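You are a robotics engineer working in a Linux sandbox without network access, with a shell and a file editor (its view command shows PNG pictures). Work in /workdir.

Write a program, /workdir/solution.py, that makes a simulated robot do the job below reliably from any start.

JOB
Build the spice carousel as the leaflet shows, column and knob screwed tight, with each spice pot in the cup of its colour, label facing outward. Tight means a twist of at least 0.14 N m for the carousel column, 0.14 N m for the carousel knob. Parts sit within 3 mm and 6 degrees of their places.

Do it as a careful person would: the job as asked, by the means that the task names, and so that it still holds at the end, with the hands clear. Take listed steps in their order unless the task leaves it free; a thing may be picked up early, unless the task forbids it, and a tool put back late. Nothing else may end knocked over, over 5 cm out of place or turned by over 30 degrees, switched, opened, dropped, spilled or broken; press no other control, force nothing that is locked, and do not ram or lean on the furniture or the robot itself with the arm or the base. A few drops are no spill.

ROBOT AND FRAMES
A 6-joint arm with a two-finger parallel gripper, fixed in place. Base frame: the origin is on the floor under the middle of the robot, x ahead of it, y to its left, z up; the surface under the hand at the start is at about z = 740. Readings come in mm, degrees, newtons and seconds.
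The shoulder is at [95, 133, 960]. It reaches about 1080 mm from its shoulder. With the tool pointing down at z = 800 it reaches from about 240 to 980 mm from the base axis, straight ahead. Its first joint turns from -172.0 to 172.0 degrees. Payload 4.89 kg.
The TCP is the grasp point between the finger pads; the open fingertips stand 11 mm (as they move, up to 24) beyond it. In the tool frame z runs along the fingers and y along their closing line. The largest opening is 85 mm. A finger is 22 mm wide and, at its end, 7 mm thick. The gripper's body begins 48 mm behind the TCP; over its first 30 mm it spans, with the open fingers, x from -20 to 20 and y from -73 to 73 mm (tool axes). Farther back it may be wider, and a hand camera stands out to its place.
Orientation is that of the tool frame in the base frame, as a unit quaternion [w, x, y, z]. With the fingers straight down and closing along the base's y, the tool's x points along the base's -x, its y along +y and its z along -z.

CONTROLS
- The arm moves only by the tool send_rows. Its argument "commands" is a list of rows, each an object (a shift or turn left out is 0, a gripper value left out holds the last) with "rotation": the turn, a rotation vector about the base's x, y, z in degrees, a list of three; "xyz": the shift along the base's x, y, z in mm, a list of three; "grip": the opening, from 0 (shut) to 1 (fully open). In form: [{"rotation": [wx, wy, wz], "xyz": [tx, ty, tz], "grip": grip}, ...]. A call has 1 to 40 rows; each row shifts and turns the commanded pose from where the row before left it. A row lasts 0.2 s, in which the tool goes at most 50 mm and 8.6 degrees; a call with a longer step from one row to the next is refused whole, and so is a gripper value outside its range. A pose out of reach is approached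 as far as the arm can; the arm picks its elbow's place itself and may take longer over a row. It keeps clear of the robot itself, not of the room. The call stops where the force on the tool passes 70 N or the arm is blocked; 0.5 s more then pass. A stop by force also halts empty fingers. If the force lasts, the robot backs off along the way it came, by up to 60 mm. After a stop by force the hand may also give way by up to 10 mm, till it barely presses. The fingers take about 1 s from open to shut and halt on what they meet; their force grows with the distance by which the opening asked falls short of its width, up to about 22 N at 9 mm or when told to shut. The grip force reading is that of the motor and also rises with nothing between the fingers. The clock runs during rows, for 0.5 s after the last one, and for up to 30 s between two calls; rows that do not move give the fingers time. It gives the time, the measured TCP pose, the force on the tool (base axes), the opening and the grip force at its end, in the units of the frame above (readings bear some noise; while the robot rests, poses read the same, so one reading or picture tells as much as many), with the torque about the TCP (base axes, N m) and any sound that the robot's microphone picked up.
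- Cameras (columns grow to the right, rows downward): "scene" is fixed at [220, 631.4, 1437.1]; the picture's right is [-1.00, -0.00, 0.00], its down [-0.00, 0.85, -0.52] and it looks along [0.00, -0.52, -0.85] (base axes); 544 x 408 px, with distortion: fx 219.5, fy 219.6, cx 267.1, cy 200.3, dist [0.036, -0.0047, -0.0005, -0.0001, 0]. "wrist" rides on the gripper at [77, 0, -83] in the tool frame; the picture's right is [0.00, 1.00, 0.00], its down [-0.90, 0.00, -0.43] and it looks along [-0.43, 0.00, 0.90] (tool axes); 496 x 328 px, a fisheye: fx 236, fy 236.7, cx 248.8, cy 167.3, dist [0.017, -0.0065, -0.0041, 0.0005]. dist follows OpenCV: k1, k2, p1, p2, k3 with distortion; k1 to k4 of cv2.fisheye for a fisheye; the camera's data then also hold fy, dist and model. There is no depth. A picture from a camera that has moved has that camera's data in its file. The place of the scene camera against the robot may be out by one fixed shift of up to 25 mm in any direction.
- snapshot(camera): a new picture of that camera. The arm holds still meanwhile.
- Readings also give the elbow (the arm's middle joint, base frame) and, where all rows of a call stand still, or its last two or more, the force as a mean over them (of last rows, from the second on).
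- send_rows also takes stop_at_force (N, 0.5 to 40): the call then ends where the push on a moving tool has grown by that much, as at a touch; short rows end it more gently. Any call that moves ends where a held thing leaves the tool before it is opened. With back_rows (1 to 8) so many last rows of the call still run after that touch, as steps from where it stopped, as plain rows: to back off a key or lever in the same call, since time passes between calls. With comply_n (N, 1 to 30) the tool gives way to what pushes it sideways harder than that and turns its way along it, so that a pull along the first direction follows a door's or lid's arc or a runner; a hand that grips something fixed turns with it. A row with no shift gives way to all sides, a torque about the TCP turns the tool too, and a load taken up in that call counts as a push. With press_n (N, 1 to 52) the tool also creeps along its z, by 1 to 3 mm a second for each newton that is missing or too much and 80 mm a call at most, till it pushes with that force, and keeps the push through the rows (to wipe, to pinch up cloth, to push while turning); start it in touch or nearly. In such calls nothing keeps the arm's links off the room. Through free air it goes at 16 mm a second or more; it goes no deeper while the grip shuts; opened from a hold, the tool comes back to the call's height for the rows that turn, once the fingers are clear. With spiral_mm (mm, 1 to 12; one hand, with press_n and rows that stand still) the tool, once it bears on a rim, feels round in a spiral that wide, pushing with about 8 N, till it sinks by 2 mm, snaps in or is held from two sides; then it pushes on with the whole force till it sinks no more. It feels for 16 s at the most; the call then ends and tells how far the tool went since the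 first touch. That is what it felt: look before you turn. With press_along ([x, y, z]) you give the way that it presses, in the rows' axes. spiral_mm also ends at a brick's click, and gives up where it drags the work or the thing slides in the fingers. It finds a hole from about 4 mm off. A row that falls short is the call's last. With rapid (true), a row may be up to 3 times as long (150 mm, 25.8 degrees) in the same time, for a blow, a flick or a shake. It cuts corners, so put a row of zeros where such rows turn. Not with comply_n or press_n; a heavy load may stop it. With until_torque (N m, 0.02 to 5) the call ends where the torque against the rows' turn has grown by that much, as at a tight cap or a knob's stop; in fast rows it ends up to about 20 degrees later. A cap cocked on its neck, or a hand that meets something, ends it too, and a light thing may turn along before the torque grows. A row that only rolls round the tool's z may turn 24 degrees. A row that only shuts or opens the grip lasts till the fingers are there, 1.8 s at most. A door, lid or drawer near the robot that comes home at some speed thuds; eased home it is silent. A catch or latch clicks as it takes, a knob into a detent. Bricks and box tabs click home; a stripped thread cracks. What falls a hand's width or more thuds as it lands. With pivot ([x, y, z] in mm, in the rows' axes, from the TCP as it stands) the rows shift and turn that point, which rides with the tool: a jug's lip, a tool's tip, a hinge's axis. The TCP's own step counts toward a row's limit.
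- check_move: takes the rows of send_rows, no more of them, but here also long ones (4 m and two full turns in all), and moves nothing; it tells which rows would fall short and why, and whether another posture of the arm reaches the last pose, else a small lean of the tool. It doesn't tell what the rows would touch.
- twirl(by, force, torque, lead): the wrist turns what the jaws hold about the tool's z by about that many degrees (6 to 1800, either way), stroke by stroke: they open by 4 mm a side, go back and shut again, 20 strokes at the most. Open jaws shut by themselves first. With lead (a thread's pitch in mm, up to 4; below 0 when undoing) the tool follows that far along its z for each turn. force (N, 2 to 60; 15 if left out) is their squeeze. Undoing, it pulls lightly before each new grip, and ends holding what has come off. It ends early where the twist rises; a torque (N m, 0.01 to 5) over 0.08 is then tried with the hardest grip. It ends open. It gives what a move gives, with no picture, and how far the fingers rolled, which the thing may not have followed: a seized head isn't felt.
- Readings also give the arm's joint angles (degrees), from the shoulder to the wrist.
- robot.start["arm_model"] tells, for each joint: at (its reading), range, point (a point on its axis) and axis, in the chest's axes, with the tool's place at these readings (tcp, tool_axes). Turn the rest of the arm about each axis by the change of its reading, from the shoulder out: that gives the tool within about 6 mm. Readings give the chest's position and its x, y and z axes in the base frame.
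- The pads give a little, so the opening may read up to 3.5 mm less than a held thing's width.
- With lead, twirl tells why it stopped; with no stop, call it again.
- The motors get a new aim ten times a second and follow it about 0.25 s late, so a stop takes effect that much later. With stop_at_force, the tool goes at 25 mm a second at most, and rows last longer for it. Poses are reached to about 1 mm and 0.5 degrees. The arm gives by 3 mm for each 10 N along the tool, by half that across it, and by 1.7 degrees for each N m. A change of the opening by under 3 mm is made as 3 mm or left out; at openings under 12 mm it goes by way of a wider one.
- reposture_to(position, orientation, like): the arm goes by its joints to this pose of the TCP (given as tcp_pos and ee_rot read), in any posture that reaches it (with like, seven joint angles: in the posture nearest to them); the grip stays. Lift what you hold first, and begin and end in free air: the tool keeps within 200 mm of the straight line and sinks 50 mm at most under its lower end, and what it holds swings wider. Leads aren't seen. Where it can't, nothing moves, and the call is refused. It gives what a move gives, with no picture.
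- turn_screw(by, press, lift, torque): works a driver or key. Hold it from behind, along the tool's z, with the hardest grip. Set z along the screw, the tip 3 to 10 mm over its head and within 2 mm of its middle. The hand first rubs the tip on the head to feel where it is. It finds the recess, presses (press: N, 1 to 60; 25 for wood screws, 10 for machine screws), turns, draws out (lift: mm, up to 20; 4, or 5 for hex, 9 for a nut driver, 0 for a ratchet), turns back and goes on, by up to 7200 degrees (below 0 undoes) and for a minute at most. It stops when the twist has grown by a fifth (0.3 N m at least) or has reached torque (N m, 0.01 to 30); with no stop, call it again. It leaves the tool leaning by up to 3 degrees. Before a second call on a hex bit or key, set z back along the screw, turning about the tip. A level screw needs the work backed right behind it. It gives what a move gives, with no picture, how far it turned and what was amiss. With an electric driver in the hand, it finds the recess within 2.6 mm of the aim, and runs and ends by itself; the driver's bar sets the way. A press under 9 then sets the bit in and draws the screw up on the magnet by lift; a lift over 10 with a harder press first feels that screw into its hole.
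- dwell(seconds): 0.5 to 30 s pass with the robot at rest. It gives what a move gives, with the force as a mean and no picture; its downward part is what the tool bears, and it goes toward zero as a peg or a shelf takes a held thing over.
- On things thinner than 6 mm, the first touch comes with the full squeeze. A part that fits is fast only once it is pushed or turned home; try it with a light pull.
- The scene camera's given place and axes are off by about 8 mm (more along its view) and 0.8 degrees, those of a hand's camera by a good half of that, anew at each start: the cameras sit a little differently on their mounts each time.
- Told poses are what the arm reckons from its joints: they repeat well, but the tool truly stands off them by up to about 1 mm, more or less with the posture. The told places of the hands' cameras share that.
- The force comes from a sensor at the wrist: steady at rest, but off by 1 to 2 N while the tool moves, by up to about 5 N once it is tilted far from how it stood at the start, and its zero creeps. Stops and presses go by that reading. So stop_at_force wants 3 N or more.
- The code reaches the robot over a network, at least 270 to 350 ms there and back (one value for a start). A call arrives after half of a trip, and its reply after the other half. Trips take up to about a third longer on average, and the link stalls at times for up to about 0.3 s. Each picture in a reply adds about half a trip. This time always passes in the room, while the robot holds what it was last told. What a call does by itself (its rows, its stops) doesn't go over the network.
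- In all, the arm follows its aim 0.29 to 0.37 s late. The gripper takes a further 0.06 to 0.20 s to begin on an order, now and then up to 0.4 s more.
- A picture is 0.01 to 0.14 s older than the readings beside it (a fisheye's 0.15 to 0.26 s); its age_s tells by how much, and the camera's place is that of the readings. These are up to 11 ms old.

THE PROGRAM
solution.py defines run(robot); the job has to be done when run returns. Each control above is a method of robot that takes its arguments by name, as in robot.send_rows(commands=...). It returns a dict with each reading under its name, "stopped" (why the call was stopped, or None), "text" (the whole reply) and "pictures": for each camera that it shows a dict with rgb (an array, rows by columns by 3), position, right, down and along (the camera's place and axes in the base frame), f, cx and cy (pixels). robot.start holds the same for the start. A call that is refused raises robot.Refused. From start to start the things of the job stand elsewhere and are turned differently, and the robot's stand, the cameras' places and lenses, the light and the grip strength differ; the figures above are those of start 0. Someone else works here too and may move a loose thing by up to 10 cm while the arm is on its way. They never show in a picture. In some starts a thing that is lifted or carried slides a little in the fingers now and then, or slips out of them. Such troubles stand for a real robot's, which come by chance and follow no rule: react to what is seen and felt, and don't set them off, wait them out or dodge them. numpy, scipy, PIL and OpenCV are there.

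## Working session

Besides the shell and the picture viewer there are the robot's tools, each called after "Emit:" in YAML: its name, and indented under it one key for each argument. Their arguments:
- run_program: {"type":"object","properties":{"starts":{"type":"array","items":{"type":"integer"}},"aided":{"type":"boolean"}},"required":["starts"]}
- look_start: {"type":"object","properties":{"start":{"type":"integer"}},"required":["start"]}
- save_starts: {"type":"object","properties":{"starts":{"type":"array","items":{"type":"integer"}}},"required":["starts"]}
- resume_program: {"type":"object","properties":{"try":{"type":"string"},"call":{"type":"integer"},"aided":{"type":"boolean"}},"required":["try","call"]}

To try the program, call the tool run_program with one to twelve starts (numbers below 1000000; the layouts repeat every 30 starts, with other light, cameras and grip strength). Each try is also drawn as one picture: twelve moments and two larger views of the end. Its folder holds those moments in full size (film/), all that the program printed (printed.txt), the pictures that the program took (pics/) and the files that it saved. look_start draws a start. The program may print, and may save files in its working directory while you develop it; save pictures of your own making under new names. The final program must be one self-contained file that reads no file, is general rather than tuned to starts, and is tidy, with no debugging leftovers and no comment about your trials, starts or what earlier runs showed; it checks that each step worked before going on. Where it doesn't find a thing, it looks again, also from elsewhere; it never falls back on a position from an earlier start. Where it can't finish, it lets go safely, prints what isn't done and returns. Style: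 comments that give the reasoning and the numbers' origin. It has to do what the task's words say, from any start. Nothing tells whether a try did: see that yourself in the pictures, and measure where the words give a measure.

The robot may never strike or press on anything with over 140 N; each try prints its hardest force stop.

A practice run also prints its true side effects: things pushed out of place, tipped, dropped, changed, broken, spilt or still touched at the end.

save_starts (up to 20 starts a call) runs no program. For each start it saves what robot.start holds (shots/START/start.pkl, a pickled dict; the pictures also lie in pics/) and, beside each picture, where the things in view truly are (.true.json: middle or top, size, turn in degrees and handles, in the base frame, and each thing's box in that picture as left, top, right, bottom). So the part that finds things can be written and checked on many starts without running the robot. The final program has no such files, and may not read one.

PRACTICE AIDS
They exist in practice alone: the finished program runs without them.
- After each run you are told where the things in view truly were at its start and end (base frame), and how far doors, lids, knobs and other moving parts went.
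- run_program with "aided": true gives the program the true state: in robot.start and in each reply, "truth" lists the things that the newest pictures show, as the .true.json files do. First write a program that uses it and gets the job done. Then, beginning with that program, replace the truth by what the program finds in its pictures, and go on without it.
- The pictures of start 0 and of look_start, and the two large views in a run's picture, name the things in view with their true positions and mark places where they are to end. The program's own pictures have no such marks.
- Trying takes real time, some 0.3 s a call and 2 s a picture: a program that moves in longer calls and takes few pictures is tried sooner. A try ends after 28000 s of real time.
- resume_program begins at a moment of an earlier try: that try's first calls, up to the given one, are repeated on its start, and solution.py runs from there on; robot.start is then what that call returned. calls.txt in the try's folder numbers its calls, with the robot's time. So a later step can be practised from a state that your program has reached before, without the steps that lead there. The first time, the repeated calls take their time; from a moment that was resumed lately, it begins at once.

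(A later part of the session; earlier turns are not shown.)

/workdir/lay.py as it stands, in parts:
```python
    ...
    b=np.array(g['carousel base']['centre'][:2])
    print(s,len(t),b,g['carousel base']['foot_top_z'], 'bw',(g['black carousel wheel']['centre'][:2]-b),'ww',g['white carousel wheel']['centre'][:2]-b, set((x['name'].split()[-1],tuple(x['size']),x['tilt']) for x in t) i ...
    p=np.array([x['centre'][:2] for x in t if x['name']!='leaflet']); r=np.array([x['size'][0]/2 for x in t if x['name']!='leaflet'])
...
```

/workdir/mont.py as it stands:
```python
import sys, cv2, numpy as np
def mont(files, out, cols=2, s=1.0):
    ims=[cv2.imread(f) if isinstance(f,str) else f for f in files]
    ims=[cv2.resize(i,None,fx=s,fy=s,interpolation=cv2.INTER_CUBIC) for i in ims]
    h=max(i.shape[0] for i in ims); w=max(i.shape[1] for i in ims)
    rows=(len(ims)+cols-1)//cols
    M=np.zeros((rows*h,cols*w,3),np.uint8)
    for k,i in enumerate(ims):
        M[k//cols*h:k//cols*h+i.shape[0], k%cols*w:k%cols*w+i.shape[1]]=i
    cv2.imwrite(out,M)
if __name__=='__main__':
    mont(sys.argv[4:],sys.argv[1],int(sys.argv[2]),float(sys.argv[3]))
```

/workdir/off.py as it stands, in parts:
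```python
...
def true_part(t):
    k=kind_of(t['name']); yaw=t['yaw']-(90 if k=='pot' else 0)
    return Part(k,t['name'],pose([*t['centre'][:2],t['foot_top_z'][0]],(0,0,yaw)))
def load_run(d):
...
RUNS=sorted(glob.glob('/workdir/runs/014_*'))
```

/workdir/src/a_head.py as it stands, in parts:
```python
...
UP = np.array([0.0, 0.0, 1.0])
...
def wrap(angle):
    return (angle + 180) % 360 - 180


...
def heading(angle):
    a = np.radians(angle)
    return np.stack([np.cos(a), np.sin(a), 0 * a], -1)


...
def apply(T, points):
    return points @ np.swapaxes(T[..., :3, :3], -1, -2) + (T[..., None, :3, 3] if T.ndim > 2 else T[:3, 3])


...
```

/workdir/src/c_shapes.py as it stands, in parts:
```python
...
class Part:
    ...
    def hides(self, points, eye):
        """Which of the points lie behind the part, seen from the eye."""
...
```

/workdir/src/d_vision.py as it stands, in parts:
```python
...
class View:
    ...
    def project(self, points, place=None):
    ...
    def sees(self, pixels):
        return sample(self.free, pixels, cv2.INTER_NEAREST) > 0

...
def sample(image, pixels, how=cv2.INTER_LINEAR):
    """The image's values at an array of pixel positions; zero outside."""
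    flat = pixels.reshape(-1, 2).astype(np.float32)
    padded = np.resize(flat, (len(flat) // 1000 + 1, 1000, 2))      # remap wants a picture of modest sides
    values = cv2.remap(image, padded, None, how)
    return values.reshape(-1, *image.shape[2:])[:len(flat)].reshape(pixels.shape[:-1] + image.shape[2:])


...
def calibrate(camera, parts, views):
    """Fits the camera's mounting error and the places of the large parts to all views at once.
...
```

View /workdir/v/a.png

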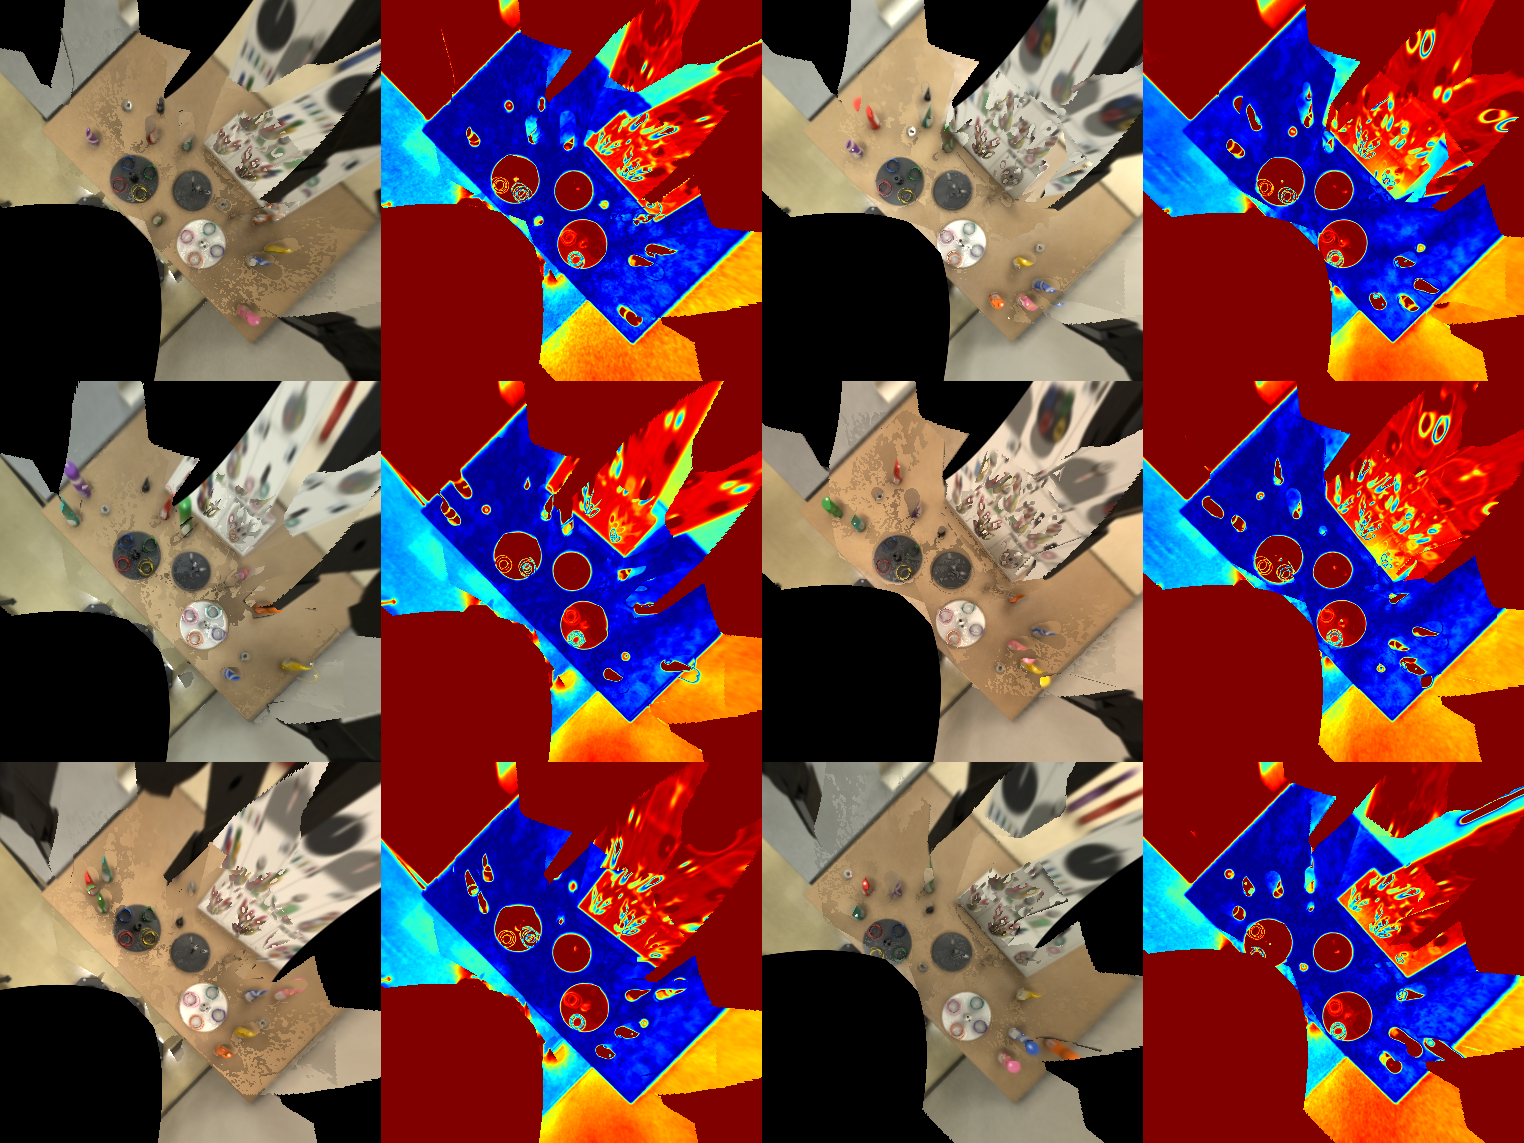

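```bash
cd /workdir && cat > t.py <<'EOF'
from off import *
def col(V,pts,others):
    cs=[]
    for v in V:
        px=v.project(pts); ok=v.sees(px)
        for o in others: ok&=~o.hides(pts,v.eye)
        if ok.mean()>.5: cs.append(np.median(sample(v.image,px)[ok],0))
    return np.array(cs)
def hsv(c): return cv2.cvtColor(np.float32(c).reshape(1,-1,3),cv2.COLOR_RGB2HSV)[0]
R={}
for d in RUNS+sorted(glob.glob('runs/011*'))[:1]:
    cam,V,T=load_run(d)
    P={n:true_part(t) for n,t in T.items() if n!='leaflet'}
    big=[p for p in P.values() if p.kind in('base','wheel')]
    calibrate(cam,big,V[:15]); V=V[:15]
    w=P['white carousel wheel']; white=np.median(col(V,apply(w.pose,heading(np.arange(45,360,90))*66+UP*4),[]),0)
    A=heading(np.arange(0,360,20))
    def put(n,c):
        h=hsv(c/white); m=hsv(np.median(c,0)/white)[0]
        R.setdefault(n,[]).append('%3.0f±%-2.0f %.2f(%.2f) %.2f'%(m[0],abs(wrap(h[:,0]-m[0])).max(),m[1],h[:,1].min(),m[2]))
    for n,p in P.items():
        if p.kind=='pot': put(n,col(V,apply(p.pose,A*12+UP*73.5),P.values()))
        if p.kind=='wheel':
            for k in range(4): put(n[:5]+str(k),col(V,apply(p.pose,heading(90*k)*66+A*24.5+UP*20),P.values()))
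            put(n[:5],col(V,apply(p.pose,heading(np.arange(45,360,90))*66+UP*4),[]))
        if p.kind=='knob': put('knob',col(V,apply(p.pose,A*7+UP*36),P.values()))
        if p.kind=='bearing': put(n[-8:],col(V,apply(p.pose,A*12+UP*9),P.values()))
        if p.kind=='column': put('column',col(V,apply(p.pose,A*10+UP*70),P.values()))
        if p.kind=='base': put('base',col(V,apply(p.pose,A*50+UP*10),P.values())); put('table',col(V,apply(p.pose,A*100),P.values()))
for n in R: print('%-9s'%n[:9],' | '.join(R[n]))
EOF
python3 t.py
```

```text
base      220±25 0.07(0.04) 0.33 | 222±14 0.04(0.01) 0.34 | 221±12 0.06(0.03) 0.33 | 243±73 0.02(0.01) 0.31 | 208±22 0.04(0.02) 0.32 | 222±27 0.05(0.03) 0.33 | 204±23 0.06(0.04) 0.34
table      33±2  0.33(0.31) 0.71 |  31±3  0.33(0.30) 0.70 |  33±3  0.33(0.30) 0.69 |  31±2  0.35(0.32) 0.69 |  32±2  0.33(0.30) 0.68 |  31±2  0.34(0.30) 0.70 |  33±2  0.34(0.31) 0.69
bearing1  232±31 0.04(0.01) 0.96 |  20±149 0.05(0.01) 0.94 | 339±102 0.02(0.02) 0.82 | 228±177 0.04(0.02) 0.92 |  67±151 0.02(0.02) 0.74 | 234±176 0.04(0.02) 1.08 |  91±31 0.02(0.01) 1.25
black0     50±3  0.60(0.46) 0.99 |  50±2  0.60(0.53) 1.02 |  50±3  0.59(0.44) 1.02 |  47±5  0.54(0.45) 1.01 |  51±4  0.59(0.51) 0.96 |  50±2  0.62(0.46) 0.87 |  50±2  0.64(0.60) 1.02
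black1    132±6  0.45(0.36) 0.57 | 126±4  0.44(0.34) 0.59 | 127±5  0.41(0.28) 0.57 | 130±3  0.40(0.35) 0.55 | 128±5  0.43(0.29) 0.56 | 129±4  0.46(0.35) 0.50 | 129±2  0.43(0.39) 0.54
black2    223±1  0.57(0.52) 0.76 | 224±2  0.55(0.51) 0.73 | 223±2  0.54(0.50) 0.72 | 224±2  0.55(0.47) 0.75 | 223±2  0.58(0.50) 0.76 | 223±3  0.59(0.54) 0.66 | 223±0  0.61(0.59) 0.81
black3      2±2  0.54(0.44) 0.79 |   2±4  0.57(0.44) 0.81 |   2±3  0.58(0.47) 0.80 |   1±2  0.54(0.48) 0.82 |   2±2  0.57(0.48) 0.80 |   1±1  0.56(0.53) 0.72 |   2±1  0.61(0.59) 0.87
black     224±19 0.08(0.07) 0.35 | 226±150 0.05(0.02) 0.34 | 222±38 0.07(0.05) 0.32 | 237±20 0.04(0.03) 0.35 | 199±86 0.05(0.02) 0.33 | 217±7  0.07(0.05) 0.33 | 226±13 0.06(0.04) 0.35
chilli po   2±4  0.68(0.43) 0.97 |   4±1  0.71(0.68) 1.02 |   1±2  0.66(0.58) 0.96 |   2±3  0.60(0.41) 1.03 |   4±0  0.73(0.70) 1.06 |   3±1  0.72(0.69) 1.02 |   2±5  0.64(0.44) 1.15
curry pot  51±2  0.85(0.70) 1.03 |  49±1  0.83(0.78) 1.05 |  50±0  0.87(0.87) 0.95 |  50±1  0.90(0.85) 1.05 |  51±1  0.89(0.84) 1.04 |  50±3  0.85(0.50) 1.06 |  51±3  0.87(0.71) 1.08
pepper po 129±4  0.60(0.42) 0.68 | 127±11 0.55(0.22) 0.70 | 126±17 0.52(0.23) 0.71 | 127±1  0.56(0.55) 0.72 | 126±2  0.56(0.53) 0.78 | 123±7  0.40(0.30) 0.77 | 126±3  0.53(0.52) 0.86
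salt pot  222±1  0.73(0.65) 0.89 | 222±0  0.71(0.70) 0.86 | 221±3  0.72(0.59) 0.82 | 223±3  0.67(0.56) 0.79 | 223±2  0.72(0.60) 0.87 | 222±2  0.73(0.68) 0.85 | 222±4  0.73(0.58) 0.94
bearing0   60±170 0.03(0.01) 0.55 |  38±168 0.10(0.03) 0.68 |  35±15 0.08(0.02) 0.60 |  35±38 0.09(0.01) 0.62 |  38±73 0.11(0.01) 0.60 |  56±173 0.04(0.01) 0.58 |  38±172 0.09(0.05) 0.72
white0    274±7  0.36(0.29) 0.59 | 276±6  0.37(0.32) 0.58 | 285±16 0.35(0.27) 0.56 | 277±16 0.38(0.26) 0.58 | 280±20 0.32(0.24) 0.55 | 275±15 0.34(0.22) 0.58 | 275±13 0.28(0.20) 0.66
white1    179±5  0.40(0.22) 0.61 | 179±3  0.36(0.22) 0.62 | 178±5  0.33(0.19) 0.63 | 178±5  0.37(0.26) 0.60 | 176±6  0.34(0.20) 0.61 | 179±2  0.26(0.22) 0.62 | 180±5  0.33(0.18) 0.64
white2    334±6  0.34(0.26) 0.96 | 335±7  0.38(0.27) 0.95 | 337±4  0.31(0.23) 0.91 | 335±7  0.33(0.26) 0.90 | 335±4  0.33(0.25) 0.95 | 336±6  0.31(0.23) 0.88 | 334±16 0.34(0.26) 0.95
white3     20±1  0.52(0.52) 0.89 |  19±1  0.54(0.54) 0.87 |  19±3  0.50(0.45) 0.92 |  20±1  0.55(0.55) 0.87 |  20±1  0.54(0.50) 0.91 |  17±3  0.51(0.41) 0.89 |  19±2  0.53(0.39) 0.95
white       0±172 0.00(0.00) 1.00 |   0±26 0.00(0.00) 1.00 |   0±174 0.00(0.01) 1.00 |   0±176 0.00(0.00) 1.00 |   0±173 0.00(0.00) 1.00 |   0±168 0.00(0.00) 1.00 |   0±173 0.00(0.00) 1.00
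five spic  23±6  0.83(0.53) 1.07 |  25±5  0.84(0.71) 1.06 |  25±7  0.85(0.55) 1.02 |  24±5  0.84(0.60) 1.02 |  26±9  0.84(0.55) 1.04 |  24±0  0.85(0.85) 1.03 |  25±7  0.83(0.61) 1.15
garlic po 270±2  0.56(0.47) 0.89 | 272±3  0.54(0.44) 0.85 | 271±1  0.54(0.53) 0.82 | 269±4  0.51(0.31) 0.82 | 271±3  0.50(0.30) 0.75 | 271±3  0.52(0.33) 0.82 | 269±0  0.56(0.54) 0.95
cumin pot 181±4  0.66(0.32) 0.79 | 182±3  0.47(0.28) 0.79 | 180±0  0.64(0.61) 0.85 | 181±1  0.63(0.60) 0.78 | 179±1  0.63(0.59) 0.76 | 180±1  0.67(0.56) 0.80 | 179±2  0.59(0.43) 0.90
ginger po 335±2  0.46(0.46) 1.05 | 335±1  0.47(0.46) 1.04 | 334±2  0.45(0.36) 1.06 | 335±1  0.48(0.46) 1.02 | 336±2  0.44(0.40) 1.00 | 335±2  0.47(0.47) 1.04 | 337±3  0.46(0.43) 1.09
column     39±169 0.03(0.01) 0.50 |  40±160 0.12(0.02) 0.58 |  23±146 0.08(0.02) 0.53 |  50±175 0.08(0.04) 0.50 |  41±177 0.12(0.01) 0.49 |  37±165 0.08(0.02) 0.53 |  23±172 0.10(0.02) 0.60
knob       51±175 0.09(0.02) 0.37 |   7±142 0.04(0.01) 0.42 | 241±124 0.03(0.01) 0.32 | 297±96 0.03(0.01) 0.32 | 351±151 0.01(0.00) 0.28 | 210±180 0.03(0.01) 0.32 | 230±138 0.04(0.01) 0.41
```

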